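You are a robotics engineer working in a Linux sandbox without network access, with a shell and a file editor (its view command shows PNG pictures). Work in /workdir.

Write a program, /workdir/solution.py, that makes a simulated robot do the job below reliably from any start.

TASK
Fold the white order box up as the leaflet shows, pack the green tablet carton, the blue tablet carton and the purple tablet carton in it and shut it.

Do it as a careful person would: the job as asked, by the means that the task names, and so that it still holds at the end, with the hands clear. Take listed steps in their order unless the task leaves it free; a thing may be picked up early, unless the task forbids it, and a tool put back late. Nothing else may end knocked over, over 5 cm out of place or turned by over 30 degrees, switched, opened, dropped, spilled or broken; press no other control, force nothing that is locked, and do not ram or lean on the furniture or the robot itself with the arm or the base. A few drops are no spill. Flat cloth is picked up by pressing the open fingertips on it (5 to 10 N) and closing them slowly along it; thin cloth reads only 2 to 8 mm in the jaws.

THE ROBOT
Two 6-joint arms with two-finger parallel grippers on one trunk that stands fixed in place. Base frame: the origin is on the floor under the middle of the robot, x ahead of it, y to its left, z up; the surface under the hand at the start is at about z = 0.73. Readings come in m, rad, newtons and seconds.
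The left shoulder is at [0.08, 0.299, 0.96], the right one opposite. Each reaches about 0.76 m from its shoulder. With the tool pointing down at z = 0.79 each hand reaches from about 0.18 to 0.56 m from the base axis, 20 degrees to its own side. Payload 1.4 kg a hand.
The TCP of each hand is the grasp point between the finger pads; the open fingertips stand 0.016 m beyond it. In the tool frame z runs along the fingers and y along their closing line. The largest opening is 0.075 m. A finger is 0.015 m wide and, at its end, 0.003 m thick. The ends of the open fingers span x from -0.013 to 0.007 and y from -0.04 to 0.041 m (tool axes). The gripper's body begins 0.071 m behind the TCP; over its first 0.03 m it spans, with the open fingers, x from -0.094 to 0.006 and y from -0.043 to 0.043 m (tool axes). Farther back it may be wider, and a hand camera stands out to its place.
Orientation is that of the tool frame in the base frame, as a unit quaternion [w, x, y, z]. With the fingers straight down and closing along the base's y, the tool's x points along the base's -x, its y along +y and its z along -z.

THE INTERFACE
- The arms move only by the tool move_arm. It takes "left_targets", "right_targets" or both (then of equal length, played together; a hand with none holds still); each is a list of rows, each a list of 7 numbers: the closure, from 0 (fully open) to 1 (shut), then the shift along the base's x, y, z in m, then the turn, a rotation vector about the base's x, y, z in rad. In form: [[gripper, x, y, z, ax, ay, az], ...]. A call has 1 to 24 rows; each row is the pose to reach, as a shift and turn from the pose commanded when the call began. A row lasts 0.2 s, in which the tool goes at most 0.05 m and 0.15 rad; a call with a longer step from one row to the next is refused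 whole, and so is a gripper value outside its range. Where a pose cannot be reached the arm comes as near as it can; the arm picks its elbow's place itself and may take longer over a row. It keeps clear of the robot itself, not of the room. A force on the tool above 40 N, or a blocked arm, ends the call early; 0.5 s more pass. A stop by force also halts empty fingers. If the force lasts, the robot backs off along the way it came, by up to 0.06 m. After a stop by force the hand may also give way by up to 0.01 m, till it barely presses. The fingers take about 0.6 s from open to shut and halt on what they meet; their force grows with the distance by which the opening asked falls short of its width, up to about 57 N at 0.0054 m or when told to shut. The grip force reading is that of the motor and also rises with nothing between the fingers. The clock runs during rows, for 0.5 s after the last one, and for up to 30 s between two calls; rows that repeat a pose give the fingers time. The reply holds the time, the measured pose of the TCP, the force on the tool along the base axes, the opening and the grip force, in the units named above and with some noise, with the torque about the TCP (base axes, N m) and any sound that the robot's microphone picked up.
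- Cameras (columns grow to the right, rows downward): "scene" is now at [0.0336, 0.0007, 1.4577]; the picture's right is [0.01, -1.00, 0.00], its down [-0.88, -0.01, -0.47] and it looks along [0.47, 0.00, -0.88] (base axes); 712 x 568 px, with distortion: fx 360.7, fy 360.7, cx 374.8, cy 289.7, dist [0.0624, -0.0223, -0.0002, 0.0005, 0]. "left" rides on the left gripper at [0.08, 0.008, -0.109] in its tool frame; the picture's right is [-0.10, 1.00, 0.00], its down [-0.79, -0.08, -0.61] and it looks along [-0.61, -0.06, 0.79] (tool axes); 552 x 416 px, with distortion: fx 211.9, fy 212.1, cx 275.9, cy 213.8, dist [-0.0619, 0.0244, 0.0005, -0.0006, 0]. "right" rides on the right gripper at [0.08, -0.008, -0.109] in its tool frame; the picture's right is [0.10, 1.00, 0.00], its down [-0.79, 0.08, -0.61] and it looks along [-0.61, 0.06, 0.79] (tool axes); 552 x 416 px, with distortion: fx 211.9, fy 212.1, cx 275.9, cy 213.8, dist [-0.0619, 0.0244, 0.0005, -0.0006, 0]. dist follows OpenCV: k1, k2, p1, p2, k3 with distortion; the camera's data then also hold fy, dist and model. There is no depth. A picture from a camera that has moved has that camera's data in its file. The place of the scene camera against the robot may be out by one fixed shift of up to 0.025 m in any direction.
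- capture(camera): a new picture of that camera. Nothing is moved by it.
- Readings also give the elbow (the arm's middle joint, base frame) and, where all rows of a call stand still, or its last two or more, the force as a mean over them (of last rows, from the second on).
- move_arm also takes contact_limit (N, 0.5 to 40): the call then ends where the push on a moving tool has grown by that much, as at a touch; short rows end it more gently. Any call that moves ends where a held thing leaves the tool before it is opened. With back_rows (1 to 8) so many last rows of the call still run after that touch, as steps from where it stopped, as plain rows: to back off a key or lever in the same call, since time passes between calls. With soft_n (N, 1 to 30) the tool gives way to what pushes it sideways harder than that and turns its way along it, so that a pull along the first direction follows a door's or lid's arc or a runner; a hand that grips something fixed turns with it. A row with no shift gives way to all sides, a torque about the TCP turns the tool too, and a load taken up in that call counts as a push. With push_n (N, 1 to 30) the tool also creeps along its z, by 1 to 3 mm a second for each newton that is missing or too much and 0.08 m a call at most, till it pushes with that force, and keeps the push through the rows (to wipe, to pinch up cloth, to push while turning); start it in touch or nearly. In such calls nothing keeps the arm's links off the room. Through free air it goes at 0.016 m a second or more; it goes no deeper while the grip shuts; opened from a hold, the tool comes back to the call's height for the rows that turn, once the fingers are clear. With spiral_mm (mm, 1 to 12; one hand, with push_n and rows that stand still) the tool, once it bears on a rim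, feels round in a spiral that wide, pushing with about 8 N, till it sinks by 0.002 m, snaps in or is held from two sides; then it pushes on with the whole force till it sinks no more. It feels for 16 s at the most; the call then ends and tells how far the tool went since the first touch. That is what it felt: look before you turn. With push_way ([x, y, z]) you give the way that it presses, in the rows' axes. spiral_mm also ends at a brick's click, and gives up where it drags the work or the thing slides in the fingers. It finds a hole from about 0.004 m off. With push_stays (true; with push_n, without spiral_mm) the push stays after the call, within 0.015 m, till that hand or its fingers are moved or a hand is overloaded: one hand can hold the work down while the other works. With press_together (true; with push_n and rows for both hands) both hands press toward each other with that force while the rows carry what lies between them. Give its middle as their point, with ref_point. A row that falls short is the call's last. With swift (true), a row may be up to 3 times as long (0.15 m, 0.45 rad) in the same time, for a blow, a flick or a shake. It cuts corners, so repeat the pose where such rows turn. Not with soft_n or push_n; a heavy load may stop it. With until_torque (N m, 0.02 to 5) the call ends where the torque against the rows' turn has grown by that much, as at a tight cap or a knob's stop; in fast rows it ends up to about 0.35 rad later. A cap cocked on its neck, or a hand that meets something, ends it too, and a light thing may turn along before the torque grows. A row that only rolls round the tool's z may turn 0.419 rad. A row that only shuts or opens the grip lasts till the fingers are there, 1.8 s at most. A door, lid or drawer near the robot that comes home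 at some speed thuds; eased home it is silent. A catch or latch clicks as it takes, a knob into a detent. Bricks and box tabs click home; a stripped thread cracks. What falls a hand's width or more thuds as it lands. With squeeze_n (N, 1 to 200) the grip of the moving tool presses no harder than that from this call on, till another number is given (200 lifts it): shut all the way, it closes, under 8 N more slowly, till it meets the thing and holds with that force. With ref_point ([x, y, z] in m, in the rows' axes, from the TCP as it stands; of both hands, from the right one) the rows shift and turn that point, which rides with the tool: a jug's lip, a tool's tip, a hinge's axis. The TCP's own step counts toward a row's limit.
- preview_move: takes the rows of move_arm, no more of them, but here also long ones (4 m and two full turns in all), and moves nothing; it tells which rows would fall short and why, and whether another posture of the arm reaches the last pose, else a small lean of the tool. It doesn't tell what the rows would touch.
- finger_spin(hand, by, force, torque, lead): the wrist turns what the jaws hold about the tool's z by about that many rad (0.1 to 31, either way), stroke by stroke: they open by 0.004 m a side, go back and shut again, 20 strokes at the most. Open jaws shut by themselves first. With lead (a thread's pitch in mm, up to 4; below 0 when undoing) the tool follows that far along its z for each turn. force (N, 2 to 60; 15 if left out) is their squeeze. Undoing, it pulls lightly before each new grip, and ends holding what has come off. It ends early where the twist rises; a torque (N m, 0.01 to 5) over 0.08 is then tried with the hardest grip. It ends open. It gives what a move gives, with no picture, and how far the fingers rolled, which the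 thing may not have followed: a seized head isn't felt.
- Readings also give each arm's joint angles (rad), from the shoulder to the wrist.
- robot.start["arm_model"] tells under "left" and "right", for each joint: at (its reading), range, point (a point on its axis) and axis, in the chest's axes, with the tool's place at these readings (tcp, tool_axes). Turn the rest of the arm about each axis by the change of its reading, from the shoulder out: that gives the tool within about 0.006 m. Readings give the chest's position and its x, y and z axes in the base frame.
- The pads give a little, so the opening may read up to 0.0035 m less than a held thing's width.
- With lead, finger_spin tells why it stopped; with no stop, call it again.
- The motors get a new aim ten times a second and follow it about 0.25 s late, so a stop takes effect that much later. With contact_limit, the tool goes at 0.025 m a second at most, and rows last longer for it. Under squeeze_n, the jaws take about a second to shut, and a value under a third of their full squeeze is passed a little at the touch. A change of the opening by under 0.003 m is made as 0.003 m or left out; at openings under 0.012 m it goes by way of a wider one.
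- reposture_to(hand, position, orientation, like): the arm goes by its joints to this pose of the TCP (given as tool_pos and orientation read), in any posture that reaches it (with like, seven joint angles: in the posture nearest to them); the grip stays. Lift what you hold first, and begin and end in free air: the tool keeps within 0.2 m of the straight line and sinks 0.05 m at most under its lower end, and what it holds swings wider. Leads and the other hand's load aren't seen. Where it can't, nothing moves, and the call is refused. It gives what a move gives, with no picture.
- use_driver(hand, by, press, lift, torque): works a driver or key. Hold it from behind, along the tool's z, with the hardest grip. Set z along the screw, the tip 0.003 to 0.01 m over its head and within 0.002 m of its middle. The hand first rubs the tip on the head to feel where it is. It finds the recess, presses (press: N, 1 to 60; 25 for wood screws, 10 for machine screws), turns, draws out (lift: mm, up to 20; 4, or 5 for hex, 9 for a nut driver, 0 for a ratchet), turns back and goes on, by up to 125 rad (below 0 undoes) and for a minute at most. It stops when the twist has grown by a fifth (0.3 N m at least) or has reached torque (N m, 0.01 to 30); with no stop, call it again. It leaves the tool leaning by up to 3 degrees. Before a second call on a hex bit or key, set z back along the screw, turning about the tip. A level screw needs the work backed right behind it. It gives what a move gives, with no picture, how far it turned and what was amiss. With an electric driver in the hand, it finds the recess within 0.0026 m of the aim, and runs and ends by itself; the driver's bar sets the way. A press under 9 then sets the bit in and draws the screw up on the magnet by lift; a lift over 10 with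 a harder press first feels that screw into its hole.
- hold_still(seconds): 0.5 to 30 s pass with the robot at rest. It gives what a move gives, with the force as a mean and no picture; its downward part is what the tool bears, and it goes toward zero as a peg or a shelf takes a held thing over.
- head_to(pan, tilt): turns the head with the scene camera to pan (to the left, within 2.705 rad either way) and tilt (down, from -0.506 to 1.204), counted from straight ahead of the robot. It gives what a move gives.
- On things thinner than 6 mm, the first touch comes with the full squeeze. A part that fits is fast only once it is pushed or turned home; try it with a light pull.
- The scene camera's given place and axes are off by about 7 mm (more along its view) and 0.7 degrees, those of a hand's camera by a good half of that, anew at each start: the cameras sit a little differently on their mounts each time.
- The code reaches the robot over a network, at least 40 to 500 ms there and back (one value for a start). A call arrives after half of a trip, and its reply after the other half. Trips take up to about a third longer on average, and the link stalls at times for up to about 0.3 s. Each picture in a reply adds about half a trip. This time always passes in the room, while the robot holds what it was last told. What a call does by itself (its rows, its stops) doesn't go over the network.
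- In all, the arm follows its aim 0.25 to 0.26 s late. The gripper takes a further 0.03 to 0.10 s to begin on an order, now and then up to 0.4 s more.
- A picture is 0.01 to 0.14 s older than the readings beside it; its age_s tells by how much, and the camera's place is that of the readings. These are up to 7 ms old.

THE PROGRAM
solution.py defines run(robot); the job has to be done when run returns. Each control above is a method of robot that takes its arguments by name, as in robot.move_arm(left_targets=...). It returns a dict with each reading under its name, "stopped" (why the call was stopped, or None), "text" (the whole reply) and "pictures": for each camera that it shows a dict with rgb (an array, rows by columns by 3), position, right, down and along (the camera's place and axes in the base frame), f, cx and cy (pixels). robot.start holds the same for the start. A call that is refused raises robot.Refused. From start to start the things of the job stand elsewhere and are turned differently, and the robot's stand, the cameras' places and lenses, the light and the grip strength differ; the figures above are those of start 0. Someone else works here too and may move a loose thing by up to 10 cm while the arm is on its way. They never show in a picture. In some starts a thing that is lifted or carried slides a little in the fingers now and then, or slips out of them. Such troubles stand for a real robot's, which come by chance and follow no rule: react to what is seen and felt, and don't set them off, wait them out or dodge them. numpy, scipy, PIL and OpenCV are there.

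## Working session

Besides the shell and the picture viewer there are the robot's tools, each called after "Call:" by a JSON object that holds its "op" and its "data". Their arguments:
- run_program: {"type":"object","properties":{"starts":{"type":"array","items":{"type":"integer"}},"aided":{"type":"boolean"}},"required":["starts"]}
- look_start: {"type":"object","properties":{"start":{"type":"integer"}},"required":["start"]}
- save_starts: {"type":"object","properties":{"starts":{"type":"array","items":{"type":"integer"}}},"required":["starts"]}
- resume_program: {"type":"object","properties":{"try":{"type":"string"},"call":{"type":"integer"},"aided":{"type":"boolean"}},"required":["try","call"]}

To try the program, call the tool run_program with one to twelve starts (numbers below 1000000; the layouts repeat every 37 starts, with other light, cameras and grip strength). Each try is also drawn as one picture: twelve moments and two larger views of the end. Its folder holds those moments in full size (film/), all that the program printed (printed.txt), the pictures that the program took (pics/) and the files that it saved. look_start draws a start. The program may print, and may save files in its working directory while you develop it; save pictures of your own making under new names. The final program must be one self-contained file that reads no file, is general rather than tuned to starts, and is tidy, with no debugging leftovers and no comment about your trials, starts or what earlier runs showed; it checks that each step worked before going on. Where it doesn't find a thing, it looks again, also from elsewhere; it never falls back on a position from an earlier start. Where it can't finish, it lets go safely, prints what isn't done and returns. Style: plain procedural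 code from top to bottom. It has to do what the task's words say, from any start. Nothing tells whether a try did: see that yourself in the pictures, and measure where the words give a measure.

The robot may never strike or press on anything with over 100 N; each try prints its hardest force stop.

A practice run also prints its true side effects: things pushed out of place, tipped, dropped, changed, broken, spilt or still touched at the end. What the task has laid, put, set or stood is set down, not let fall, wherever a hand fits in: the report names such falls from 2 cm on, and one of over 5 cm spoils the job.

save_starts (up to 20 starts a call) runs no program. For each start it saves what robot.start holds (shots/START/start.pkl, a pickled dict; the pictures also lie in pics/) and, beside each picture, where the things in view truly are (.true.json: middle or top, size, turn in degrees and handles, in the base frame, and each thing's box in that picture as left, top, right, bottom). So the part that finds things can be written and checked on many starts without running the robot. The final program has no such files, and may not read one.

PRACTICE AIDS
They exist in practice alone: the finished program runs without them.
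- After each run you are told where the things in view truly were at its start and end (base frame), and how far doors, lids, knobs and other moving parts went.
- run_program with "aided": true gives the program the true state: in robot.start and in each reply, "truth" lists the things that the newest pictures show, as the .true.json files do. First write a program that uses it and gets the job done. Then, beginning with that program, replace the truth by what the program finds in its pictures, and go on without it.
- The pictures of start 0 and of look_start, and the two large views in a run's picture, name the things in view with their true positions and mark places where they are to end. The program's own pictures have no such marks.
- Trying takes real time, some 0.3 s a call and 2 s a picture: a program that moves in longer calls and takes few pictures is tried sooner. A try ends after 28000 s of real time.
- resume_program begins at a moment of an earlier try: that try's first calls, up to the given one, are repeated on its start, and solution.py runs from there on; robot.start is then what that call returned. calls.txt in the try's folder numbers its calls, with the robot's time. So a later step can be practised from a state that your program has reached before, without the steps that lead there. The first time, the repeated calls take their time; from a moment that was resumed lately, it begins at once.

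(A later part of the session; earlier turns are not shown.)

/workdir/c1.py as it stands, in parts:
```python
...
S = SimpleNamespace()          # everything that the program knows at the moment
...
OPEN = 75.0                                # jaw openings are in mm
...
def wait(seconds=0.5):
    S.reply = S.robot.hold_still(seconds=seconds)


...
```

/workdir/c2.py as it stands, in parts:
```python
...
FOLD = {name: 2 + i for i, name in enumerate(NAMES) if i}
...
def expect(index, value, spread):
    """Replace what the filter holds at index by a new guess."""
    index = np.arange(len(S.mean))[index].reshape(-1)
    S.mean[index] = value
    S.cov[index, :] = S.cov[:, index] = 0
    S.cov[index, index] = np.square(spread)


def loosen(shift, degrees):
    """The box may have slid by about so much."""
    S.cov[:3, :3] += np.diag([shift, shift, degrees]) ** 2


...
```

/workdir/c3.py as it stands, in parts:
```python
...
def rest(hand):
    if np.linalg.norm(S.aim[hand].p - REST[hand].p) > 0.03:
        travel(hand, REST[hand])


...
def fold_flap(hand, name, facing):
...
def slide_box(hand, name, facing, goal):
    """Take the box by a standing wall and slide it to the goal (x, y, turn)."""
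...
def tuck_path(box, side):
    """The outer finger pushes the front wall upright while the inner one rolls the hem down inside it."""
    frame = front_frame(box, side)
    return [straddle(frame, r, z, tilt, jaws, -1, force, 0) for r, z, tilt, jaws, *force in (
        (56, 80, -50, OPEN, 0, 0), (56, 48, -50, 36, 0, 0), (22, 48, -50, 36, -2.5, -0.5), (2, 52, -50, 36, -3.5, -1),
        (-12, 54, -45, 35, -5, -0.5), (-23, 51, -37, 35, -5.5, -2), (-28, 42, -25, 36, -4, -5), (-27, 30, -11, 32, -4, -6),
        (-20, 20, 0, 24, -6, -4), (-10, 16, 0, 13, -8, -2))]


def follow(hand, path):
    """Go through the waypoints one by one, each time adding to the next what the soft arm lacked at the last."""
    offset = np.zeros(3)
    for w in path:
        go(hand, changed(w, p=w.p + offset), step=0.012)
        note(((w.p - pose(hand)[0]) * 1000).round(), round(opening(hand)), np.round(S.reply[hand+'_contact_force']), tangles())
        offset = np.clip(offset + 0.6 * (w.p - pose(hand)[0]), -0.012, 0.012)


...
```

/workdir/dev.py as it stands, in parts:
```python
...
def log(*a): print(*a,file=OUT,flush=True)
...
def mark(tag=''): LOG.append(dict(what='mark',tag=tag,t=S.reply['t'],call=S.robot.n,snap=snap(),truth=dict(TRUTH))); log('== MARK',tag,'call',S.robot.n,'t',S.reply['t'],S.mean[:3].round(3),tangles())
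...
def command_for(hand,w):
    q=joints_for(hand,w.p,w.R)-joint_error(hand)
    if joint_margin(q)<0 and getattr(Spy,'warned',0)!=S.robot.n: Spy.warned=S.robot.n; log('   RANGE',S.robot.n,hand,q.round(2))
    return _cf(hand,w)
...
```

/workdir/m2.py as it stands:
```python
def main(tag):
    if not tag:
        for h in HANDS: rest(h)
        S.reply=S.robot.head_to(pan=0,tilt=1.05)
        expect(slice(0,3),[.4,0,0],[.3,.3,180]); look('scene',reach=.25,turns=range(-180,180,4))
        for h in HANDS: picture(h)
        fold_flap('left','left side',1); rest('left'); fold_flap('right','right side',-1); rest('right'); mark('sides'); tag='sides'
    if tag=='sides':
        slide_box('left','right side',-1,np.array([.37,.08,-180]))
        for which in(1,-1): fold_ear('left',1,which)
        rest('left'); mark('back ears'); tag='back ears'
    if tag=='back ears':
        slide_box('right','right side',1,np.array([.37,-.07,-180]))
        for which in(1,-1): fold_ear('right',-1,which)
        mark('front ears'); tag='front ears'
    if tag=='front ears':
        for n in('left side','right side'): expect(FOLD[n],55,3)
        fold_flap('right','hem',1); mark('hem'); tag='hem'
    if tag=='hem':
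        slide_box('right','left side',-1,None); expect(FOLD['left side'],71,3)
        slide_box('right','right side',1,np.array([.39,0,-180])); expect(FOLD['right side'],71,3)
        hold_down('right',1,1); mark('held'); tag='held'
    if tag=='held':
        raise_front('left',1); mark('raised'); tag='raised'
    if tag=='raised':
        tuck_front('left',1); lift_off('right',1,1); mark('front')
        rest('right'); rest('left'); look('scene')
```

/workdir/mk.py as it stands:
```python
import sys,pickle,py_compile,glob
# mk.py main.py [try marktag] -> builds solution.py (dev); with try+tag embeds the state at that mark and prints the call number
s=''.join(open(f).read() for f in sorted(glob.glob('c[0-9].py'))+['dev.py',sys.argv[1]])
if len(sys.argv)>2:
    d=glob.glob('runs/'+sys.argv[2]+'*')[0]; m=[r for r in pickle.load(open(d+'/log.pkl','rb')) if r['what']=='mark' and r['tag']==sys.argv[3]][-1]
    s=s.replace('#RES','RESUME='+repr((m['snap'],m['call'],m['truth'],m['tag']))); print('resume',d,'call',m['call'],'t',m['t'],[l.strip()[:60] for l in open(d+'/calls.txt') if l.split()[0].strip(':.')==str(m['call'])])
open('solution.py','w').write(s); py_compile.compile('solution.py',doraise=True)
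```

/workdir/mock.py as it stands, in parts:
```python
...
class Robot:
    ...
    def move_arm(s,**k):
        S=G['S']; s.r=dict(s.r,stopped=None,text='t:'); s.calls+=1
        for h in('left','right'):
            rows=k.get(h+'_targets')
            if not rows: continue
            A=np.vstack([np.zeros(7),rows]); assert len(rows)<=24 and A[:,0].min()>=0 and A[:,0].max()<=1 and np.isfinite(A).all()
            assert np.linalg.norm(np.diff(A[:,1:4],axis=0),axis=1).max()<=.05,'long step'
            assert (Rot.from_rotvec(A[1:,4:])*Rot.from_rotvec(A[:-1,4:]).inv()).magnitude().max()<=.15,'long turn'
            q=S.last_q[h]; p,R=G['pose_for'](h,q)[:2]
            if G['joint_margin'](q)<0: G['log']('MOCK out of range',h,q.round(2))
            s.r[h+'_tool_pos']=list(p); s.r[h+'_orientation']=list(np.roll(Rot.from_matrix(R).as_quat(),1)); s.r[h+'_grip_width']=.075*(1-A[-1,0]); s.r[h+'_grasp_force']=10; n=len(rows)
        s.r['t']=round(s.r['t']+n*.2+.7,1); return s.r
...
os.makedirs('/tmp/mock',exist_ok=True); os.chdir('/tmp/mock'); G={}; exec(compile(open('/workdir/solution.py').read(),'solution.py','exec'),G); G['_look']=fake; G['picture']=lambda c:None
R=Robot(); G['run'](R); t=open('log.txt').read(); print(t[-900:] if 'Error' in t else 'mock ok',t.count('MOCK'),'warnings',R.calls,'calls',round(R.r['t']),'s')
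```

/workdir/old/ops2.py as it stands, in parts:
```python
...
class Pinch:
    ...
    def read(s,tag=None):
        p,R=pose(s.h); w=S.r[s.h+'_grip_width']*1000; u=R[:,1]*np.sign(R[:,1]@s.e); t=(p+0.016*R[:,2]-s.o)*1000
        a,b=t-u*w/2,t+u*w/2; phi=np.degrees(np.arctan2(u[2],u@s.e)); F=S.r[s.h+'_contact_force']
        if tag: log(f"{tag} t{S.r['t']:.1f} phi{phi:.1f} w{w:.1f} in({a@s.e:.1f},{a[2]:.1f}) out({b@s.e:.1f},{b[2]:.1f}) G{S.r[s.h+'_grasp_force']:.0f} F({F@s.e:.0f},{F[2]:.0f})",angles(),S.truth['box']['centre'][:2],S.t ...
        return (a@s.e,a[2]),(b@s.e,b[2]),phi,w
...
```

```bash
cd /workdir && for d in runs/037*; do echo $d; cut -c1-110 $d/log.txt | grep -v down | sed 's/ side//; s/^ *//' | tr '\n' '|' ; echo; done
```

```text
runs/037_start4
look 5 s q0.86 err [-18.  11.   0.] |RANGE 9 right [0.9  1.4  0.24 1.5  0.   0.95]|look 13 r q0.92 err [4. 6. 0.] |RANGE 13 right [0.89 1.48 0.22 1.53 0.02 0.93]|RANGE 14 right [0.87 1.51 0.22 1.49 0.04 0.9 ]|RANGE 15 right [0.87 1.51 0.22 1.49 0.04 0.9 ]|RANGE 16 right [0.87 1.52 0.22 1.48 0.04 0.9 ]|RANGE 17 right [0.87 1.53 0.22 1.48 0.05 0.9 ]|tilted left=0 top 40 lead 42 54 61 [-27.5  19.7]|RANGE 20 right [0.86 1.41 0.22 1.55 0.02 0.9 ]|look 23 r q0.93 err [-0.  4.  1.] Ls-5/0|RANGE 23 right [0.85 1.5  0.21 1.53 0.06 0.9 ]|RANGE 24 right [0.84 1.52 0.21 1.49 0.04 0.9 ]|RANGE 25 right [0.84 1.52 0.21 1.49 0.04 0.9 ]|RANGE 26 right [0.84 1.53 0.21 1.48 0.04 0.9 ]|RANGE 27 right [0.84 1.53 0.21 1.5  0.06 0.9 ]|tilted left=0 top 37 lead 51 57 66 [-36.9  19.7]|closed left=0 44 44 [-58.6  -1.5]|closed left=0 27 29 [-58.3  -3.1]|dwell left=0|RANGE 33 right [0.83 1.42 0.21 1.56 0.02 0.9 ]|look 36 r q0.93 err [2. 4. 1.] Ls-4/0|RANGE 36 right [0.84 1.52 0.21 1.54 0.05 0.9 ]|RANGE 37 right [0.84 1.52 0.21 1.5  0.04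 0.9 ]|RANGE 38 right [0.84 1.52 0.21 1.5  0.04 0.9 ]|RANGE 39 right [0.84 1.52 0.21 1.49 0.04 0.9 ]|!! 40 58.6 stopped in row 5 (right hand): the arm was blocked (hand on something outside); the comman []|RANGE 40 right [0.83 1.5  0.21 1.63 0.   0.9 ]|RANGE 41 right [0.83 1.43 0.21 1.62 0.01 0.9 ]|look 44 r q0.90 err [ 0. -0.  0.] Ls-2|RANGE 44 right [0.83 1.52 0.21 1.54 0.04 0.9 ]|RANGE 45 right [0.83 1.52 0.21 1.49 0.05 0.9 ]|RANGE 46 right [0.83 1.52 0.21 1.49 0.05 0.9 ]|RANGE 47 right [0.83 1.52 0.21 1.48 0.05 0.9 ]|!! 48 67.2 stopped in row 5 (right hand): the arm was blocked (hand on something outside); the comman []|RANGE 48 right [0.83 1.49 0.21 1.6  0.02 0.88]|RANGE 49 right [0.83 1.43 0.21 1.6  0.02 0.88]|look 52 r q0.88 err [3. 5. 0.] Ls4/0|RANGE 52 right [0.8  1.51 0.21 1.49 0.07 0.92]|RANGE 53 right [0.79 1.51 0.21 1.48 0.05 0.92]|RANGE 54 right [0.79 1.51 0.21 1.48 0.05 0.92]|RANGE 55 right [0.79 1.52 0.21 1.47 0.05 0.92]|!! 56 76.3 stopped in row 5 (right hand): the arm was blocked (hand on something outside); the comman []|RANGE 56 right [0.78 1.49 0.27 1.4  0.04 0.9 ]|RANGE 57 right [0.79 1.41 0.21 1.54 0.03 0.91]|look 60 r q0.92 err [5. 8. 1.] Ls-3|RANGE 60 right [0.8  1.51 0.21 1.53 0.06 0.9 ]|RANGE 61 right [0.81 1.51 0.21 1.49 0.05 0.87]|RANGE 62 right [0.81 1.51 0.21 1.49 0.05 0.87]|RANGE 63 right [0.81 1.52 0.21 1.48 0.05 0.87]|!! 64 85.3 stopped in row 5 (right hand): the arm was blocked (hand on something outside); the comman []|RANGE 64 right [0.79 1.49 0.28 1.53 0.04 0.84]|RANGE 65 right [0.79 1.42 0.21 1.61 0.03 0.85]|look 68 r q0.93 err [3. 6. 1.] Ls-3|RANGE 68 right [0.82 1.52 0.22 1.47 0.03 0.92]|RANGE 69 right [0.83 1.51 0.22 1.48 0.04 0.95]|RANGE 70 right [0.83 1.51 0.22 1.48 0.04 0.95]|RANGE 71 right [0.83 1.52 0.22 1.47 0.04 0.95]|!! 72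 94.6 stopped in row 5 (right hand): the arm was blocked (hand on something outside); the comman ["rig|RANGE 72 right [0.81 1.5  0.28 1.48 0.01 0.91]|RANGE 73 right [0.82 1.42 0.22 1.58 0.01 0.92]|!! 74 97.1  ['right hand out of reach, approached as far as the arm can: row 1 (row 1: joint 4 at its end (|Error move:228 < go:235 < fold_flap:809 < main:1009 < run:1001 Halted('out of reach')|END 97.1 |
runs/037_start41
look 5 s q0.82 err [-23.   5.   0.] |look 13 r q0.75 err [3. 5. 0.] |RANGE 13 right [0.88 1.48 0.22 1.49 0.02 0.92]|RANGE 14 right [0.87 1.51 0.22 1.47 0.04 0.9 ]|RANGE 15 right [0.87 1.51 0.22 1.47 0.04 0.9 ]|RANGE 16 right [0.87 1.51 0.22 1.47 0.04 0.9 ]|RANGE 17 right [0.87 1.52 0.22 1.47 0.05 0.9 ]|tilted left=0 top 40 lead 38 53 61 [-37.   19.1]|RANGE 20 right [0.86 1.41 0.22 1.54 0.02 0.89]|look 23 r q0.79 err [4. 7. 1.] |RANGE 23 right [0.85 1.5  0.22 1.53 0.05 0.9 ]|RANGE 24 right [0.85 1.51 0.22 1.49 0.05 0.89]|RANGE 25 right [0.85 1.51 0.22 1.49 0.05 0.89]|RANGE 26 right [0.85 1.52 0.22 1.48 0.05 0.89]|!! 27 41.1 stopped in row 5 (right hand): the arm was blocked (hand on something outside); the comman []|RANGE 27 right [0.84 1.5  0.22 1.62 0.01 0.89]|RANGE 28 right [0.84 1.43 0.22 1.61 0.01 0.89]|look 31 r q0.78 err [0. 1. 1.] |!! 35 51.3 stopped in row 5 (right hand): the arm was blocked (hand on something outside); the comman []|RANGE 35 right [ 0.83  1.5   0.21  1.55 -0.01  0.88]|look 39 r q0.79 err [4. 6. 0.] Ls3|!! 40 57.6 stopped in row 4 (right hand): the force on the tool passed its limit at 40 N (the reading []|RANGE 40 right [0.85 1.43 0.21 1.6  0.04 0.88]|look 44 r q0.78 err [4. 7. 0.] Ls5/0|!! 49 68.7 stopped in row 1 (right hand): the arm was blocked (hand on something outside); the comman []|look 53 r q0.76 err [3. 6. 0.] Ls32/0|!! 54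 75.2 stopped in row 3 (right hand): the force on the tool passed its limit at 40 N (the reading []|look 58 r q0.77 err [2. 6. 1.] |tilted left=0 top 40 lead 24 48 56 [-32.1  -0.8]|look 68 r q0.77 err [3. 6. 0.] Ls3/0|tilted left=0 top 40 lead 26 48 57 [-35.6   0. ]|look 78 r q0.78 err [4. 7. 0.] |look 81 r q0.75 err [5. 7. 0.] |tilted left=0 top 40 lead 30 50 58 [-37.9  -0.3]|look 91 r q0.75 err [ 5.  7. -0.] Ls22/0|tilted left=0 top 40 lead 53 46 49 [-36.8   0.3]|closed left=0 24 26 [-36.8  -1.3]|closed left=0 15 17 [-36.3  -1.5]|dwell left=0|dwell left=0|dwell left=0|dwell left=0|dwell left=0|look 108 r q0.75 err [4. 6. 1.] Ls18/0|tilted left=0 top 40 lead 49 46 52 [-38.9   0.2]|look 118 r q0.74 err [4. 6. 1.] Ls20/0|tilted left=0 top 40 lead 53 46 50 [-42.3   0.4]|closed left=0 25 27 [-42.4  -1.4]|closed left=0 20 18 [-42.4  -1.4]|dwell left=0|dwell left=0|dwell left=0|dwell left=0|dwell left=0|look 135 r q0.74 err [ 3.  5. -0.] Ls21/0|tilted left=0 top 40 lead 53 45 49 [-41.4   0.4]|closed left=0 25 26 [-41.1  -1.8]|closed left=0 16 17 [-41.2  -1.7]|dwell left=0|dwell left=0|dwell left=0|dwell left=0|dwell left=0|look 152 r q0.75 err [ 4.  6. -0.] Ls20/1|tilted left=0 top 40 lead 51 48 50 [-39.5   0.3]|closed left=0 27 26 [-39.   -1.6]|closed left=0 16 17 [-38.2  -1.2]|dwell left=0|dwell left=0|dwell left=0|dwell left=0|dwell left=0|look 169 r q0.73 err [ 4.  6. -0.] Ls24/0|tilted left=1 top 35 lead 55 48 52 [-43.4   0.4]|closed left=1 32 30 [-42.9  -0.8]|!! 176 318.5 stopped in row 4 (right hand): the force on the tool passed its limit at 40 N (the reading []|look 180 r q0.74 err [ 5.  5. -0.] Ls18/1|tilted left=1 top 40 lead 42 50 51 [-35.8  -0. ]|look 190 r q0.73 err [ 5.  6. -0.] Ls18/1|RANGE 191 left [-0.9   1.41  0.24  1.49 -0.   -0.88]|look 195 l q0.86 err [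 5.  3. -0.] Ls3|RANGE 195 left [-0.91  1.46  0.23  1.52 -0.01 -0.89]|RANGE 196 left [-0.92  1.51  0.23  1.46 -0.01 -0.89]|RANGE 197 left [-0.92  1.51  0.23  1.46 -0.01 -0.89]|RANGE 198 left [-0.92  1.51  0.23  1.45 -0.01 -0.89]|!! 199 357.2 stopped in row 5 (left hand): the arm was blocked (hand on something outside); the command []|RANGE 199 left [-0.91  1.48  0.23  1.61  0.01 -0.87]|!! 200 358.7  ['left hand out of reach, approached as far as the arm can: row 4 (row 4: joint 4 at its end |RANGE 200 left [-0.91  1.48  0.23  1.59  0.   -0.87]|RANGE 201 left [-0.91  1.42  0.23  1.6   0.01 -0.88]|look 204 l q0.89 err [ 4.  1. -0.] Rs-3/0|RANGE 204 left [-0.93  1.51  0.23  1.49 -0.02 -0.92]|RANGE 205 left [-0.93  1.51  0.23  1.46 -0.01 -0.94]|RANGE 206 left [-0.93  1.51  0.23  1.46 -0.01 -0.94]|RANGE 207 left [-0.93  1.51  0.23  1.45 -0.01 -0.94]|!! 208 368.5  ["left hand out of reach, approached as far as the arm can: row 1 (row 1: the arm can't take |RANGE 208 left [-0.93  1.48  0.23  1.58 -0.01 -0.94]|RANGE 209 left [-0.93  1.51  0.29  1.5  -0.   -0.93]|RANGE 210 left [-0.93  1.43  0.23  1.59  0.   -0.93]|look 213 l q0.88 err [ 5.  2. -0.] Rs-3|RANGE 213 left [-0.93  1.5   0.23  1.49  0.01 -0.93]|RANGE 214 left [-0.93  1.51  0.23  1.46 -0.01 -0.94]|RANGE 215 left [-0.93  1.51  0.23  1.46 -0.01 -0.94]|RANGE 216 left [-0.93  1.51  0.23  1.46 -0.01 -0.94]|!! 217 380.6 stopped in row 5 (left hand): the arm was blocked (hand on something outside); the command []|RANGE 217 left [-0.93  1.48  0.23  1.57  0.02 -0.93]|!! 218 382.1  ['left hand out of reach, approached as far as the arm can: row 4 (row 4: joint 4 at its end |RANGE 218 left [-0.94  1.52  0.24  1.52  0.01 -0.94]|RANGE 219 left [-0.93  1.42  0.23  1.59  0.01 -0.93]|look 222 l q0.87 err [ 6.  2. -0.] Rs-4/0|RANGE 222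 left [-0.94  1.51  0.23  1.49 -0.03 -0.95]|!! 223 388.5 stopped in row 4 (left hand): the arm was blocked (hand on something outside); the command ["l|RANGE 223 left [-0.95  1.51  0.24  1.53 -0.03 -0.96]|RANGE 224 left [-0.94  1.42  0.23  1.58 -0.01 -0.94]|look 227 l q0.90 err [ 4.  2. -0.] Rs-3/0|RANGE 227 left [-0.92  1.5   0.23  1.54  0.01 -0.92]|RANGE 228 left [-0.94  1.51  0.23  1.46 -0.01 -0.93]|RANGE 229 left [-0.94  1.51  0.23  1.46 -0.01 -0.93]|RANGE 230 left [-0.94  1.51  0.23  1.46 -0.01 -0.93]|!! 231 398.5  ["left hand out of reach, approached as far as the arm can: row 2 (row 2: the arm can't take |RANGE 231 left [-0.93  1.5   0.28  1.51  0.03 -0.92]|!! 232 399.8 stopped in row 2 (left hand): the arm was blocked (hand on something outside); the command ["l|RANGE 232 left [-0.92  1.52  0.24  1.53  0.04 -0.92]|RANGE 233 left [-0.93  1.42  0.23  1.58  0.03 -0.92]|look 236 l q0.91 err [5. 0. 0.] Rs-3|RANGE 236 left [-0.96  1.51  0.22  1.47 -0.05 -0.97]|RANGE 237 left [-0.95  1.51  0.22  1.46 -0.02 -0.98]|RANGE 238 left [-0.95  1.51  0.22  1.46 -0.02 -0.98]|RANGE 239 left [-0.95  1.51  0.22  1.46 -0.02 -0.98]|!! 240 409.6 stopped in row 6 (left hand): the arm was blocked (hand on something outside); the command ["l|RANGE 240 left [-0.94  1.47  0.22  1.54 -0.03 -0.96]|RANGE 241 left [-0.95  1.42  0.22  1.55 -0.01 -0.97]|look 244 l q0.88 err [ 4. -0. -0.] Rs40/0|RANGE 244 left [-0.96  1.49  0.22  1.49  0.01 -0.97]|RANGE 245 left [-0.95  1.5   0.22  1.44  0.01 -0.96]|RANGE 246 left [-0.95  1.5   0.22  1.44  0.01 -0.96]|RANGE 247 left [-0.95  1.51  0.22  1.43  0.01 -0.96]|!! 248 420.0 stopped in row 6 (left hand): the arm was blocked (hand on something outside); the command []|RANGE 248 left [-0.95  1.49  0.22  1.56  0.07 -0.93]|RANGE 249 left [-0.95  1.42  0.22  1.57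  0.04 -0.95]|look 252 l q0.89 err [ 5. -1. -1.] Rs-3|RANGE 252 left [-0.97  1.5   0.22  1.46 -0.04 -1.  ]|RANGE 253 left [-0.96  1.51  0.22  1.46 -0.02 -0.98]|RANGE 254 left [-0.96  1.51  0.22  1.46 -0.02 -0.98]|RANGE 255 left [-0.96  1.51  0.22  1.45 -0.02 -0.98]|!! 256 430.0 stopped in row 4 (left hand): the arm was blocked (hand on something outside); the command []|RANGE 256 left [-0.95  1.51  0.24  1.45 -0.   -0.97]|RANGE 257 left [-0.95  1.42  0.22  1.54  0.   -0.97]|look 260 l q0.89 err [ 5. -1. -1.] Rs-2|== MARKs call 262 t 441.8 [  0.338  -0.056 -90.547] |END 441.8 |
runs/037_start78
look 5 s q0.85 err [-1. 19.  0.] |RANGE 9 right [ 0.88  1.41  0.24  1.5  -0.    0.93]|look 13 r q0.94 err [6. 7. 0.] |RANGE 13 right [0.88 1.48 0.22 1.52 0.02 0.92]|!! 14 20.4 stopped in row 3 (right hand): the force on the tool passed its limit at 40 N (the reading []|RANGE 14 right [ 0.88  1.48  0.22  1.62 -0.01  0.93]|RANGE 15 right [0.87 1.42 0.22 1.61 0.01 0.91]|look 18 r q0.94 err [ 7.  4. -0.] Ls-3/0|RANGE 18 right [0.86 1.48 0.22 1.53 0.03 0.9 ]|RANGE 19 right [0.86 1.51 0.22 1.48 0.04 0.89]|RANGE 20 right [0.86 1.51 0.22 1.48 0.04 0.89]|RANGE 21 right [0.86 1.51 0.22 1.48 0.04 0.89]|!! 22 29.6 stopped in row 5 (right hand): the arm was blocked (hand on something outside); the comman []|RANGE 22 right [0.86 1.48 0.22 1.61 0.02 0.88]|RANGE 23 right [0.86 1.42 0.22 1.6  0.02 0.88]|look 26 r q0.94 err [ 2. -0. -0.] |RANGE 26 right [0.86 1.47 0.22 1.51 0.04 0.9 ]|RANGE 27 right [0.87 1.5  0.22 1.47 0.05 0.89]|RANGE 28 right [0.87 1.5  0.22 1.47 0.05 0.89]|RANGE 29 right [0.87 1.5  0.22 1.47 0.05 0.89]|!! 30 39.4 stopped in row 5 (right hand): the arm was blocked (hand on something outside); the comman []|RANGE 30 right [0.86 1.47 0.22 1.56 0.03 0.89]|RANGE 31 right [0.86 1.39 0.22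 1.54 0.02 0.89]|look 34 r q0.94 err [6. 5. 1.] Ls-4/0|RANGE 34 right [0.87 1.5  0.22 1.48 0.04 0.86]|RANGE 35 right [0.87 1.5  0.22 1.48 0.04 0.86]|!! 36 45.7  ["right hand out of reach, approached as far as the arm can: row 1 (row 1: the arm can't take t|RANGE 36 right [0.87 1.5  0.29 1.52 0.03 0.86]|RANGE 37 right [0.87 1.52 0.24 1.55 0.02 0.85]|RANGE 38 right [0.86 1.42 0.22 1.6  0.02 0.85]|look 41 r q0.93 err [4. 3. 1.] Ls-6/0|!! 42 51.9  ['right hand out of reach, approached as far as the arm can: row 3 (row 3: joint 4 at its end (|RANGE 42 right [0.87 1.54 0.24 1.57 0.03 0.87]|!! 43 52.6 stopped in row 1 (right hand): the arm was blocked (hand on something outside); the comman ["rig|RANGE 43 right [0.87 1.5  0.31 1.54 0.02 0.87]|RANGE 44 right [0.86 1.42 0.22 1.62 0.02 0.86]|look 47 r q0.94 err [ 8.  4. -0.] Ls-4/0|RANGE 47 right [0.86 1.43 0.28 1.5  0.05 0.86]|RANGE 48 right [0.86 1.5  0.22 1.48 0.04 0.86]|RANGE 49 right [0.86 1.5  0.22 1.48 0.04 0.86]|RANGE 50 right [0.86 1.51 0.22 1.48 0.04 0.86]|!! 51 62.3 stopped in row 5 (right hand): the arm was blocked (hand on something outside); the comman []|RANGE 51 right [ 0.84  1.48  0.22  1.61 -0.01  0.83]|RANGE 52 right [0.85 1.41 0.22 1.6  0.   0.84]|look 55 r q0.94 err [2. 1. 0.] Ls-5/0|RANGE 55 right [0.87 1.5  0.22 1.48 0.05 0.88]|RANGE 56 right [0.87 1.5  0.22 1.48 0.05 0.88]|!! 57 69.4  ["right hand out of reach, approached as far as the arm can: row 1 (row 1: the arm can't take t|RANGE 57 right [0.86 1.5  0.28 1.46 0.02 0.87]|RANGE 58 right [0.86 1.48 0.22 1.54 0.01 0.87]|!! 59 71.3 stopped in row 3 (right hand): the arm was blocked (hand on something outside); the comman []|RANGE 59 right [0.86 1.5  0.24 1.48 0.   0.87]|RANGE 60 right [0.86 1.4  0.22 1.55 0.02 0.87]|look 63 r q0.94 err [ 5.  6. -0.] Ls-4/0|RANGE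 63 right [0.87 1.5  0.22 1.48 0.05 0.86]|RANGE 64 right [0.87 1.5  0.22 1.48 0.05 0.86]|RANGE 65 right [0.87 1.5  0.22 1.48 0.05 0.86]|RANGE 66 right [0.87 1.51 0.22 1.47 0.05 0.86]|!! 67 79.2 stopped in row 4 (right hand): the arm was blocked (hand on something outside); the comman []|RANGE 67 right [0.86 1.49 0.3  1.54 0.03 0.84]|RANGE 68 right [0.87 1.42 0.22 1.61 0.02 0.85]|look 71 r q0.94 err [ 3.  4. -0.] Ls-3/0|RANGE 71 right [0.87 1.4  0.22 1.55 0.02 0.86]|look 74 r q0.93 err [ 4.  4. -0.] Ls-5/0|RANGE 74 right [0.87 1.5  0.22 1.48 0.05 0.86]|RANGE 75 right [0.87 1.5  0.22 1.48 0.05 0.86]|RANGE 76 right [0.87 1.5  0.22 1.48 0.05 0.86]|RANGE 77 right [0.87 1.51 0.22 1.47 0.05 0.86]|!! 78 90.3 stopped in row 5 (right hand): the arm was blocked (hand on something outside); the comman []|RANGE 78 right [ 0.87  1.45  0.22  1.62 -0.02  0.84]|RANGE 79 right [ 0.87  1.42  0.22  1.59 -0.    0.85]|look 82 r q0.93 err [5. 2. 0.] Ls-4/0|!! 86 100.3 stopped in row 6 (right hand): the arm was blocked (hand on something outside); the comman []|RANGE 86 right [ 0.82  1.5   0.22  1.56 -0.03  0.83]|!! 87 101.9 stopped in row 5 (right hand): the arm was blocked (hand on something outside); the comman []|RANGE 87 right [ 0.81  1.43  0.22  1.59 -0.06  0.82]|RANGE 88 right [ 0.83  1.38  0.3   1.53 -0.02  0.83]|look 91 r q0.94 err [ 5.  5. -0.] Ls-4/0|!! 95 112.8 stopped in row 6 (right hand): the arm was blocked (hand on something outside); the comman []|RANGE 95 right [ 0.85  1.43  0.22  1.56 -0.01  0.84]|!! 96 115.2 stopped in row 8 (right hand): the force on the tool passed its limit at 40 N (the reading []|RANGE 96 right [0.85 1.49 0.22 1.61 0.01 0.85]|RANGE 97 right [0.85 1.39 0.27 1.58 0.01 0.84]|look 100 r q0.95 err [6. 4. 0.] Ls-3/0|RANGE 100 right [0.87 1.44 0.27 1.47 0.04 0.85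]|!! 101 121.3 stopped in row 5 (right hand): the force on the tool passed its limit at 40 N (the reading []|RANGE 101 right [0.85 1.36 0.34 1.56 0.03 0.84]|RANGE 102 right [0.86 1.41 0.22 1.58 0.02 0.85]|look 105 r q0.94 err [7. 5. 0.] Ls-4/0|RANGE 105 right [0.88 1.5  0.22 1.48 0.05 0.85]|!! 106 127.2 stopped in row 3 (right hand): the force on the tool passed its limit at 40 N (the reading []|RANGE 106 right [0.87 1.47 0.22 1.61 0.04 0.85]|RANGE 107 right [0.87 1.41 0.22 1.61 0.03 0.85]|look 110 r q0.95 err [2. 0. 0.] Ls-4/0|!! 114 136.1 stopped in row 5 (right hand): the force on the tool passed its limit at 40 N (the reading []|RANGE 114 right [0.88 1.43 0.22 1.58 0.02 0.85]|look 118 r q0.95 err [5. 4. 0.] Ls-2|tilted left=0 top 40 lead 29 49 58 [-35.8  -2. ]|look 128 r q0.94 err [5. 3. 0.] Ls-4/0|tilted left=2 top 40 lead 26 48 56 [-33.3  -1.7]|look 138 r q0.95 err [5. 4. 1.] Ls-2/2|RANGE 139 left [-0.88  1.4   0.24  1.5   0.   -0.96]|look 143 l q0.88 err [5. 3. 0.] |RANGE 143 left [-0.9   1.48  0.23  1.51 -0.01 -0.97]|RANGE 144 left [-0.9   1.5   0.23  1.46 -0.03 -0.97]|RANGE 145 left [-0.9   1.5   0.23  1.46 -0.03 -0.97]|RANGE 146 left [-0.9   1.51  0.23  1.45 -0.03 -0.97]|RANGE 147 left [-0.9   1.52  0.23  1.47 -0.05 -0.97]|tilted right=0 top 30 lead 51 70 78 [-67.5  -0.9]|closed right=0 57 56 [-67.5  -1. ]|closed right=0 36 37 [-66.9  -1.3]|dwell right=0|dwell right=0|dwell right=0|RANGE 155 left [-0.9   1.41  0.23  1.52 -0.   -0.96]|look 158 l q0.90 err [4. 3. 0.] Rs-2|RANGE 158 left [-0.9   1.5   0.23  1.52 -0.03 -0.96]|RANGE 159 left [-0.9   1.5   0.23  1.46 -0.03 -0.97]|RANGE 160 left [-0.9   1.5   0.23  1.46 -0.03 -0.97]|RANGE 161 left [-0.9   1.51  0.23  1.45 -0.03 -0.97]|RANGE 162 left [-0.89  1.52  0.23  1.46 -0.04 -0.96]|tilted right=0 top 35 lead 51 61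 69 [-59.9  -1.5]|closed right=0 48 47 [-59.3  -1.6]|closed right=0 30 31 [-58.  -2.]|dwell right=0|dwell right=0|dwell right=0|RANGE 170 left [-0.89  1.4   0.23  1.53 -0.01 -0.96]|look 173 l q0.91 err [ 2.  4. -0.] Rs-3 Ls1|RANGE 173 left [-0.89  1.5   0.23  1.53 -0.03 -0.97]|RANGE 174 left [-0.89  1.5   0.23  1.46 -0.03 -0.97]|RANGE 175 left [-0.89  1.5   0.23  1.46 -0.03 -0.97]|RANGE 176 left [-0.89  1.51  0.23  1.45 -0.03 -0.97]|RANGE 177 left [-0.89  1.52  0.23  1.45 -0.04 -0.96]|tilted right=0 top 31 lead 51 69 77 [-55.2   9.9]|closed right=0 57 55 [-62.9  -2.2]|!! 180 257.9 stopped in row 2 (left hand): the force on the tool passed its limit at 40 N (the readings []|RANGE 180 left [-0.78  1.49  0.23  1.52  0.23 -0.85]|RANGE 181 left [-0.81  1.43  0.23  1.55  0.16 -0.89]|look 184 l q0.92 err [ 5.  4. -0.] Ls1|RANGE 184 left [-0.9   1.49  0.23  1.43 -0.03 -0.99]|RANGE 185 left [-0.9   1.51  0.23  1.45 -0.03 -1.01]|RANGE 186 left [-0.9   1.51  0.23  1.45 -0.03 -1.01]|RANGE 187 left [-0.9   1.52  0.23  1.44 -0.03 -1.01]|RANGE 188 left [-0.89  1.53  0.23  1.44 -0.03 -1.  ]|!! 189 268.1 stopped in row 3 (left hand): the arm was blocked (hand on something outside); the command []|RANGE 189 left [-0.89  1.51  0.24  1.43 -0.01 -1.  ]|RANGE 190 left [-0.89  1.42  0.23  1.53 -0.01 -1.  ]|look 193 l q0.92 err [ 2.  3. -0.] Ls1|RANGE 193 left [-0.91  1.51  0.23  1.53 -0.02 -1.  ]|RANGE 194 left [-0.91  1.51  0.23  1.46 -0.03 -0.99]|RANGE 195 left [-0.91  1.51  0.23  1.46 -0.03 -0.99]|RANGE 196 left [-0.91  1.51  0.23  1.45 -0.03 -0.99]|RANGE 197 left [-0.9   1.53  0.23  1.48 -0.05 -0.98]|!! 198 278.0 stopped in row 1 (left hand): the arm was blocked (hand on something outside); the command []|RANGE 198 left [-0.91  1.53  0.24  1.56 -0.01 -0.97]|RANGE 199 left [-0.91  1.43  0.23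  1.61 -0.01 -0.97]|look 202 l q0.92 err [ 5.  2. -0.] Ls1|RANGE 202 left [-0.91  1.51  0.23  1.45 -0.   -0.99]|RANGE 203 left [-0.91  1.51  0.23  1.45 -0.03 -1.  ]|RANGE 204 left [-0.91  1.51  0.23  1.45 -0.03 -1.  ]|RANGE 205 left [-0.91  1.51  0.23  1.45 -0.03 -1.  ]|!! 206 287.4 stopped in row 5 (left hand): the arm was blocked (hand on something outside); the command []|RANGE 206 left [-0.9   1.47  0.23  1.53 -0.   -0.97]|RANGE 207 left [-0.9   1.42  0.23  1.55 -0.   -0.98]|look 210 l q0.91 err [4. 2. 0.] Rs-2 Ls1|RANGE 210 left [-0.9   1.51  0.23  1.52 -0.05 -0.97]|RANGE 211 left [-0.9   1.51  0.23  1.46 -0.03 -0.93]|RANGE 212 left [-0.9   1.51  0.23  1.46 -0.03 -0.93]|RANGE 213 left [-0.9   1.51  0.23  1.45 -0.03 -0.93]|!! 214 296.9 stopped in row 5 (left hand): the arm was blocked (hand on something outside); the command []|RANGE 214 left [-0.89  1.48  0.23  1.58 -0.02 -0.92]|RANGE 215 left [-0.89  1.42  0.23  1.6  -0.02 -0.92]|look 218 l q0.90 err [3. 2. 0.] Ls1|RANGE 218 left [-0.91  1.5   0.23  1.47 -0.04 -0.94]|RANGE 219 left [-0.91  1.51  0.23  1.45 -0.03 -0.94]|!! 220 303.9  ["left hand out of reach, approached as far as the arm can: row 1 (row 1: the arm can't take |RANGE 220 left [-0.89  1.52  0.24  1.47  0.04 -0.92]|RANGE 221 left [-0.89  1.53  0.24  1.47  0.04 -0.92]|!! 222 305.8 stopped in row 3 (left hand): the arm was blocked (hand on something outside); the command []|RANGE 222 left [-0.89  1.51  0.26  1.45  0.05 -0.92]|RANGE 223 left [-0.89  1.42  0.23  1.54  0.02 -0.92]|look 226 l q0.89 err [3. 2. 0.] Ls1|== MARKs call 228 t 316.1 [  0.366  -0.033 -89.821] Ls3|END 316.1 Ls3|
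```

```bash
cd /workdir
python3 - <<'E'
s=open('dev.py').read()
s=s.replace("getattr(Spy,'warned',0)!=S.robot.n:","getattr(Spy,'warned',-99)<S.robot.n-15:")
open('dev.py','w').write(s)
E
cat > lg.sh <<'E'
#!/bin/bash
# lg.sh runprefix [maxchars] [exclude regex]
for d in runs/$1*; do echo "## $d"; grep -Ev "${3:-down}" $d/log.txt | cut -c1-130 | sed 's/ side//; s/^ *//; s/stopped in row//; s/the force on the tool passed its limit.*/FORCE/; s/; the comman.*//; s/  */ /g' | tr '\n' '|' | tail -c ${2:-3000}; echo; done
E
chmod +x lg.sh
cat > m3.py <<'E'
def main(tag):
    S.dwell=5; fold_flap('left','left side',1); rest('left')
    S.dwell=2; fold_flap('right','right side',-1); rest('right'); wait(10); mark('sides')
E
python3 mk.py m3.py 031 sides
```

```text
resume runs/031_start4 call 151 t 206.5 ['151 206.5 s move_arm']
```

Call:
{"op": "resume_program", "data": {"try": "031_start4", "call": 151, "aided": true}}

```text
start 4: the program ran to its end; ended at 298 s after 40 calls; force stops 2, the hardest at 40 N; side effects: none; picture: runs/038_start4/film.png
truly, at the start (base frame, m): white order box middle [0.359, 0.01, 0.731], turned -93.0 degrees; green tablet carton middle [0.303, 0.261, 0.738], turned -142.0 degrees; white order box inside top [0.361, 0.01, 0.733], turned -93.0 degrees; blue tablet carton middle [0.516, 0.186, 0.738], turned -15.0 degrees; purple tablet carton middle [0.472, -0.189, 0.738], turned 132.0 degrees; white order box right front ear middle [0.275, -0.093, 0.731], turned to -0.0 degrees (shut 90.0, open 0.0); white order box right side middle [0.354, -0.097, 0.731], turned to 0.0 degrees (shut 90.0, open 0.0); white order box right back ear middle [0.43, -0.1, 0.731], turned to 0.0 degrees (shut 90.0, open 0.0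); white order box front wall middle [0.282, 0.014, 0.731], turned to -0.0 degrees (shut 90.0, open 0.0); white order box wall top middle [0.258, 0.015, 0.731], turned to -0.0 degrees (shut 90.0, open 0.0); white order box inner wall middle [0.234, 0.016, 0.731], turned to 0.0 degrees (shut 90.0, open 0.0); white order box back wall middle [0.436, 0.006, 0.731], turned to -0.0 degrees (shut 90.0, open 0.0); white order box left front ear middle [0.286, 0.121, 0.731], turned to -0.0 degrees (shut 90.0, open 0.0); white order box left side middle [0.364, 0.117, 0.731], turned to 0.0 degrees (shut 90.0, open 0.0); white order box right lid wing middle [0.506, -0.094, 0.731], turned to 0.0 degrees (shut 90.0, open 0.0); white order box lid middle [0.508, 0.003, 0.731], turned to -0.0 degrees (shut 90.0, open 0.0)
truly, at the end (base frame, m): white order box middle [0.373, -0.096, 0.731], turned -97.0 degrees; green tablet carton middle [0.303, 0.261, 0.738], turned -142.0 degrees; white order box inside top [0.375, -0.096, 0.733], turned -97.0 degrees; blue tablet carton middle [0.516, 0.186, 0.738], turned -15.0 degrees; purple tablet carton middle [0.498, -0.294, 0.738], turned 163.0 degrees; grooved post middle [0.393, -0.374, 0.794], turned -90.0 degrees; grooved post middle [0.393, -0.43, 0.794], turned -90.0 degrees; grooved post middle [0.393, -0.486, 0.794], turned -90.0 degrees; peg board middle [0.393, -0.43, 0.744], turned -90.0 degrees; white order box right front ear middle [0.284, -0.174, 0.752], turned to 0.8 degrees (shut 90.0, open 0.0); white order box right side middle [0.362, -0.184, 0.752], turned to 82.0 degrees (shut 90.0, open 0.0); battery middle [0.503, -0.423, 0.755], turned -90.0 degrees; white order box right back ear middle [0.438, -0.193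, 0.752], turned to 0.7 degrees (shut 90.0, open 0.0); battery middle [0.503, -0.485, 0.755], turned -90.0 degrees; white order box front wall middle [0.296, -0.086, 0.732], turned to 0.3 degrees (shut 90.0, open 0.0); white order box wall top middle [0.273, -0.083, 0.732], turned to -0.1 degrees (shut 90.0, open 0.0)
truly, parts that move: white order box right front ear turns from 90 (shut) to 0 (open) degrees: -0 at the start, -11.7 to 0.8 on the way, 0.8 at the end; white order box right side turns from 90 (shut) to 0 (open) degrees: 0 at the start, 0 to 142.1 on the way, 82 at the end; white order box right back ear turns from 90 (shut) to 0 (open) degrees: 0 at the start, -11.7 to 0.7 on the way, 0.7 at the end; white order box front wall turns from 90 (shut) to 0 (open) degrees: -0 at the start, -0 to 0.9 on the way, 0.3 at the end; white order box wall top turns from 90 (shut) to 0 (open) degrees: -0 at the start, -0.1 to -0 on the way, -0.1 at the end; white order box inner wall turns from 90 (shut) to 0 (open) degrees: 0 at the start, 0 to 0 on the way, 0 at the end; white order box back wall turns from 90 (shut) to 0 (open) degrees: -0 at the start, -0 to 0.5 on the way, 0.1 at the end; white order box left front ear turns from 90 (shut) to 0 (open) degrees: -0 at the start, -8.4 to 0.1 on the way, 0.1 at the end
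```

```bash
cd /workdir && ./lg.sh 038
```

```text
## runs/038_start4
look 154 l q0.88 err [ 3. -0. -0.] Rs81 Ls77|RANGE 158 left [-0.82 1.52 0.23 1.56 -0.19 -0.71]|tilted left=127 top 28 lead 90 41 43 [-53.3 1.3]|closed left=115 45 45 [-53.1 1.4]|closed left=138 30 29 [-46.3 1. ]|dwell left=138|dwell left=138|dwell left=138|dwell left=138|dwell left=138|look 171 l q0.89 err [ 2. -0. -0.] Rs80/77 Ls84|look 175 r q0.88 err [ 3. -1. -0.] Rs80 Ls83|tilted right=124 top 28 lead 90 42 44 [-58.2 4.7]|closed right=117 45 46 [-58.2 4.8]|closed right=139 31 30 [-55.5 4.8]|dwell right=140|dwell right=140|look 189 r q0.83 err [ 3. 0. -0.] Rs84 Ls82|== MARKs call 191 t 298.4 [ 0.376 -0.096 -97.164] Rs82 Ls82|END 298.4 Rs82 Ls82|
```

```bash
cd /workdir
grep MARK runs/031_start4/log.txt | cut -c1-100
python3 - <<'E'
s=open('m2.py').read()
s=s.replace("    if tag=='sides':\n","    if tag=='sides':\n        slide_box('right','right side',-1,np.array([.36,.01,-97])); rest('right'); S.dwell=1\n")
s=s.replace(",55,3)",",66,4)").replace(",71,3)",",82,2)")
open('m2.py','w').write(s)
E
python3 mk.py m2.py && python3 mock.py 4; grep -c RANGE /tmp/mock/log.txt; grep -A1 -B1 RANGE /tmp/mock/log.txt | cut -c1-100 | head; python3 mk.py m2.py 038 sides
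```

```text
== MARK sides call 151 t 206.5 Rs78 Ls76
== MARK back ears call 207 t 299.7 Rs77 Ls28
mock ok 2 warnings 142 calls 293 s
1
      down -28.3 3.0 outer [46.6 -0.3] tilt -2.5
   RANGE 20 right [0.78 1.38 0.66 1.66 0.45 0.96]
MOCK out of range right [0.78 1.38 0.66 1.66 0.45 0.96]
resume runs/038_start4 call 191 t 298.4 ['191 298.4 s hold_still']
```

Call:
{"op": "resume_program", "data": {"try": "038_start4", "call": 191, "aided": true}}

```text
start 4: the program ran to its end; ended at 453 s after 95 calls; force stops 0; side effects: none; picture: runs/039_start4/film.png
truly, at the start (base frame, m): white order box middle [0.359, 0.01, 0.731], turned -93.0 degrees; green tablet carton middle [0.303, 0.261, 0.738], turned -142.0 degrees; white order box inside top [0.361, 0.01, 0.733], turned -93.0 degrees; blue tablet carton middle [0.516, 0.186, 0.738], turned -15.0 degrees; purple tablet carton middle [0.472, -0.189, 0.738], turned 132.0 degrees; white order box right front ear middle [0.275, -0.093, 0.731], turned to -0.0 degrees (shut 90.0, open 0.0); white order box right side middle [0.354, -0.097, 0.731], turned to 0.0 degrees (shut 90.0, open 0.0); white order box right back ear middle [0.43, -0.1, 0.731], turned to 0.0 degrees (shut 90.0, open 0.0); white order box front wall middle [0.282, 0.014, 0.731], turned to -0.0 degrees (shut 90.0, open 0.0); white order box wall top middle [0.258, 0.015, 0.731], turned to -0.0 degrees (shut 90.0, open 0.0); white order box inner wall middle [0.234, 0.016, 0.731], turned to 0.0 degrees (shut 90.0, open 0.0); white order box back wall middle [0.436, 0.006, 0.731], turned to -0.0 degrees (shut 90.0, open 0.0); white order box left front ear middle [0.286, 0.121, 0.731], turned to -0.0 degrees (shut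 90.0, open 0.0); white order box left side middle [0.364, 0.117, 0.731], turned to 0.0 degrees (shut 90.0, open 0.0); white order box right lid wing middle [0.506, -0.094, 0.731], turned to 0.0 degrees (shut 90.0, open 0.0); white order box lid middle [0.508, 0.003, 0.731], turned to -0.0 degrees (shut 90.0, open 0.0)
truly, at the end (base frame, m): white order box middle [0.384, -0.067, 0.731], turned -177.0 degrees; green tablet carton middle [0.303, 0.261, 0.738], turned -142.0 degrees; white order box inside top [0.384, -0.069, 0.733], turned -177.0 degrees; blue tablet carton middle [0.516, 0.186, 0.738], turned -15.0 degrees; purple tablet carton middle [0.5, -0.296, 0.738], turned 163.0 degrees; white order box left front ear middle [0.453, -0.011, 0.76], turned to 90.5 degrees (shut 90.0, open 0.0); white order box wall top middle [0.379, 0.034, 0.732], turned to 0.9 degrees (shut 90.0, open 0.0); white order box front wall middle [0.38, 0.01, 0.732], turned to 0.0 degrees (shut 90.0, open 0.0); white order box inner wall middle [0.378, 0.057, 0.732], turned to 0.0 degrees (shut 90.0, open 0.0); white order box left side middle [0.479, -0.063, 0.75], turned to 66.7 degrees (shut 90.0, open 0.0); white order box right front ear middle [0.31, -0.013, 0.76], turned to 79.6 degrees (shut 90.0, open 0.0); white order box left back ear middle [0.46, -0.117, 0.759], turned to 88.5 degrees (shut 90.0, open 0.0); white order box right side middle [0.29, -0.072, 0.75], turned to 65.9 degrees (shut 90.0, open 0.0); white order box back wall middle [0.388, -0.145, 0.732], turned to 0.0 degrees (shut 90.0, open 0.0); white order box right back ear middle [0.314, -0.125, 0.76], turned to 88.3 degrees (shut 90.0, open 0.0); white order box left lid wing middle [0.489, -0.214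, 0.732], turned to 0.3 degrees (shut 90.0, open 0.0)
truly, parts that move: white order box right front ear turns from 90 (shut) to 0 (open) degrees: -0 at the start, -11.7 to 157.5 on the way, 79.6 at the end; white order box right side turns from 90 (shut) to 0 (open) degrees: 0 at the start, 0 to 139.9 on the way, 65.9 at the end; white order box right back ear turns from 90 (shut) to 0 (open) degrees: 0 at the start, -11.7 to 172 on the way, 88.3 at the end; white order box front wall turns from 90 (shut) to 0 (open) degrees: -0 at the start, -0.1 to 0.4 on the way, 0 at the end; white order box wall top turns from 90 (shut) to 0 (open) degrees: -0 at the start, -0.1 to 0.9 on the way, 0.9 at the end; white order box inner wall turns from 90 (shut) to 0 (open) degrees: 0 at the start, 0 to 0 on the way, 0 at the end; white order box back wall turns from 90 (shut) to 0 (open) degrees: -0 at the start, -0.2 to 0.7 on the way, 0 at the end; white order box left front ear turns from 90 (shut) to 0 (open) degrees: -0 at the start, -8.4 to 172 on the way, 90.5 at the end
```

```bash
cd /workdir && ./lg.sh 039 6500 'down|ear=' | sed 's/Rbe[0-9/]* Lbe[0-9/]*//g'
```

```text
## runs/039_start4
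look 194 r q0.88 err [ 3. 0. -0.] Rs84 Ls82|gripped right=90 2.1|look 201 r q0.88 err [ 4. -1. -0.] Rs84 Ls81|look 206 l q0.87 err [ 4. 1. -0.] Rs84 Ls81|gripped right=90 2.1|look 214 l q0.87 err [3. 4. 0.] Rs84 Ls81|look 217 l q0.87 err [3. 1. 0.] Rs84 Ls81|look 229 l q0.82 err [ 3. 0. -0.] Rs84/66 Ls81 Rbe87|look 232 l q0.78 err [ 3. 1. -0.] Rs84/66 Ls81 Rbe87|look 244 l q0.70 err [ 4. 0. -1.] Rs84/66 Ls81/66 |== MARK back ears call 245 t 388.5 [ 0.372 0.075 -180.757] Rs66 Ls66 |look 248 r q0.58 err [ 5. 1. -1.] Rs84/66 Ls81/66 |gripped right=89 2.1|look 255 r q0.77 err [-0. -0. 0.] Rs83 Ls79/67 |look 258 r q0.86 err [1. 1. 0.] Rs84 Ls77/67 |look 270 r q0.77 err [ 1. 3. -0.] Rs84/66 Ls76/67 Rfe72/80 |look 273 r q0.71 err [7. 5. 1.] Rs83/66 Ls73/67 Rfe72/80 |look 285 r q0.73 err [8. 9. 1.] Rs83/66 Ls71/67 Rfe72/80 Lfe94/90 |== MARK front ears call 285 t 451.5 [ 0.392 -0.058 -176.314] Rs66 Ls67 Rfe80 Lfe90 |!! 286 452.9 ['right hand out of reach, approached as far as the arm can: row 1 (row 1: joint 4 at its end (1 is at the should|Error move:228 < go:235 < travel:659 < fold_flap:801 < main:1022 < run:1001 Halted('out of reach')|END 452.9 Rs66 Ls67 Rfe80 Lfe90 |
```

```bash
cd /workdir && python3 - <<'E'
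s=open('m2.py').read()
s=s.replace("""        fold_flap('right','hem',1); mark('hem'); tag='hem'
""","""        loosen(.008,2); S.dwell=1
        slide_box('right','right side',1,np.array([.35,-.10,-180])); expect(FOLD['right side'],82,2)
        fold_flap('right','hem',1); mark('hem'); tag='hem'
""")
open('m2.py','w').write(s)
s=open('mock.py').read()
s=s.replace("if G['joint_margin'](q)<0:","if G['joint_margin'](q)<0.03:")
s=s.replace("R=Robot(); G['run'](R)","""if G['RESUME']: G['RESUME']=(G['RESUME'][0],0,{},G['RESUME'][3])
R=Robot(); G['run'](R)""")
s+="print('\\n'.join([l[:100] for l in t.split('\\n') if 'MOCK' in l or 'MARK' in l][:14]))\n"
open('mock.py','w').write(s)
E
python3 mk.py m2.py 039 'front ears'; python3 mock.py 4
```

```text
resume runs/039_start4 call 285 t 451.5 ['285 451.5 s capture']
mock ok 0 warnings 54 calls 101 s
== MARK hem call 19 t 35.2 [   0.35   -0.1  -180.  ] 
== MARK held call 34 t 61.7 [   0.39    0.   -180.  ] 
== MARK raised call 43 t 75.9 [   0.39    0.   -180.  ] 
== MARK rolled call 52 t 86.4 [   0.39    0.   -180.  ] 
== MARK pinched call 53 t 87.9 [   0.39    0.   -180.  ] 
== MARK front call 56 t 93.6 [   0.39    0.   -180.  ] 
```

```bash
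cd /workdir && python3 - <<'E'
s=open('c3.py').read()
a=s.index("        (56, 80, -50, OPEN, 0, 0)"); b=s.index('def follow')
s=s[:a]+'''        (56, 80, -50, OPEN, 0, 0), (56, 49, -50, 36, 0, 0), (22, 50, -50, 36, -2, -0.5), (2, 55, -50, 36, -3, 0),
        (-10, 57, -47, 35, -4, 0), (-20, 54, -39, 35, -4, -1), (-26, 44, -27, 36, -2.5, -4), (-26, 31, -12, 32, -2.5, -6),
        (-19, 20, 0, 24, -4, -4), (-9, 16, 0, 13, -6, -2))]


'''+s[b:]
open('c3.py','w').write(s)
E
python3 mk.py m2.py 039 'front ears'; python3 mock.py 4 | head -1
```

```text
resume runs/039_start4 call 285 t 451.5 ['285 451.5 s capture']
mock ok 0 warnings 54 calls 101 s
```

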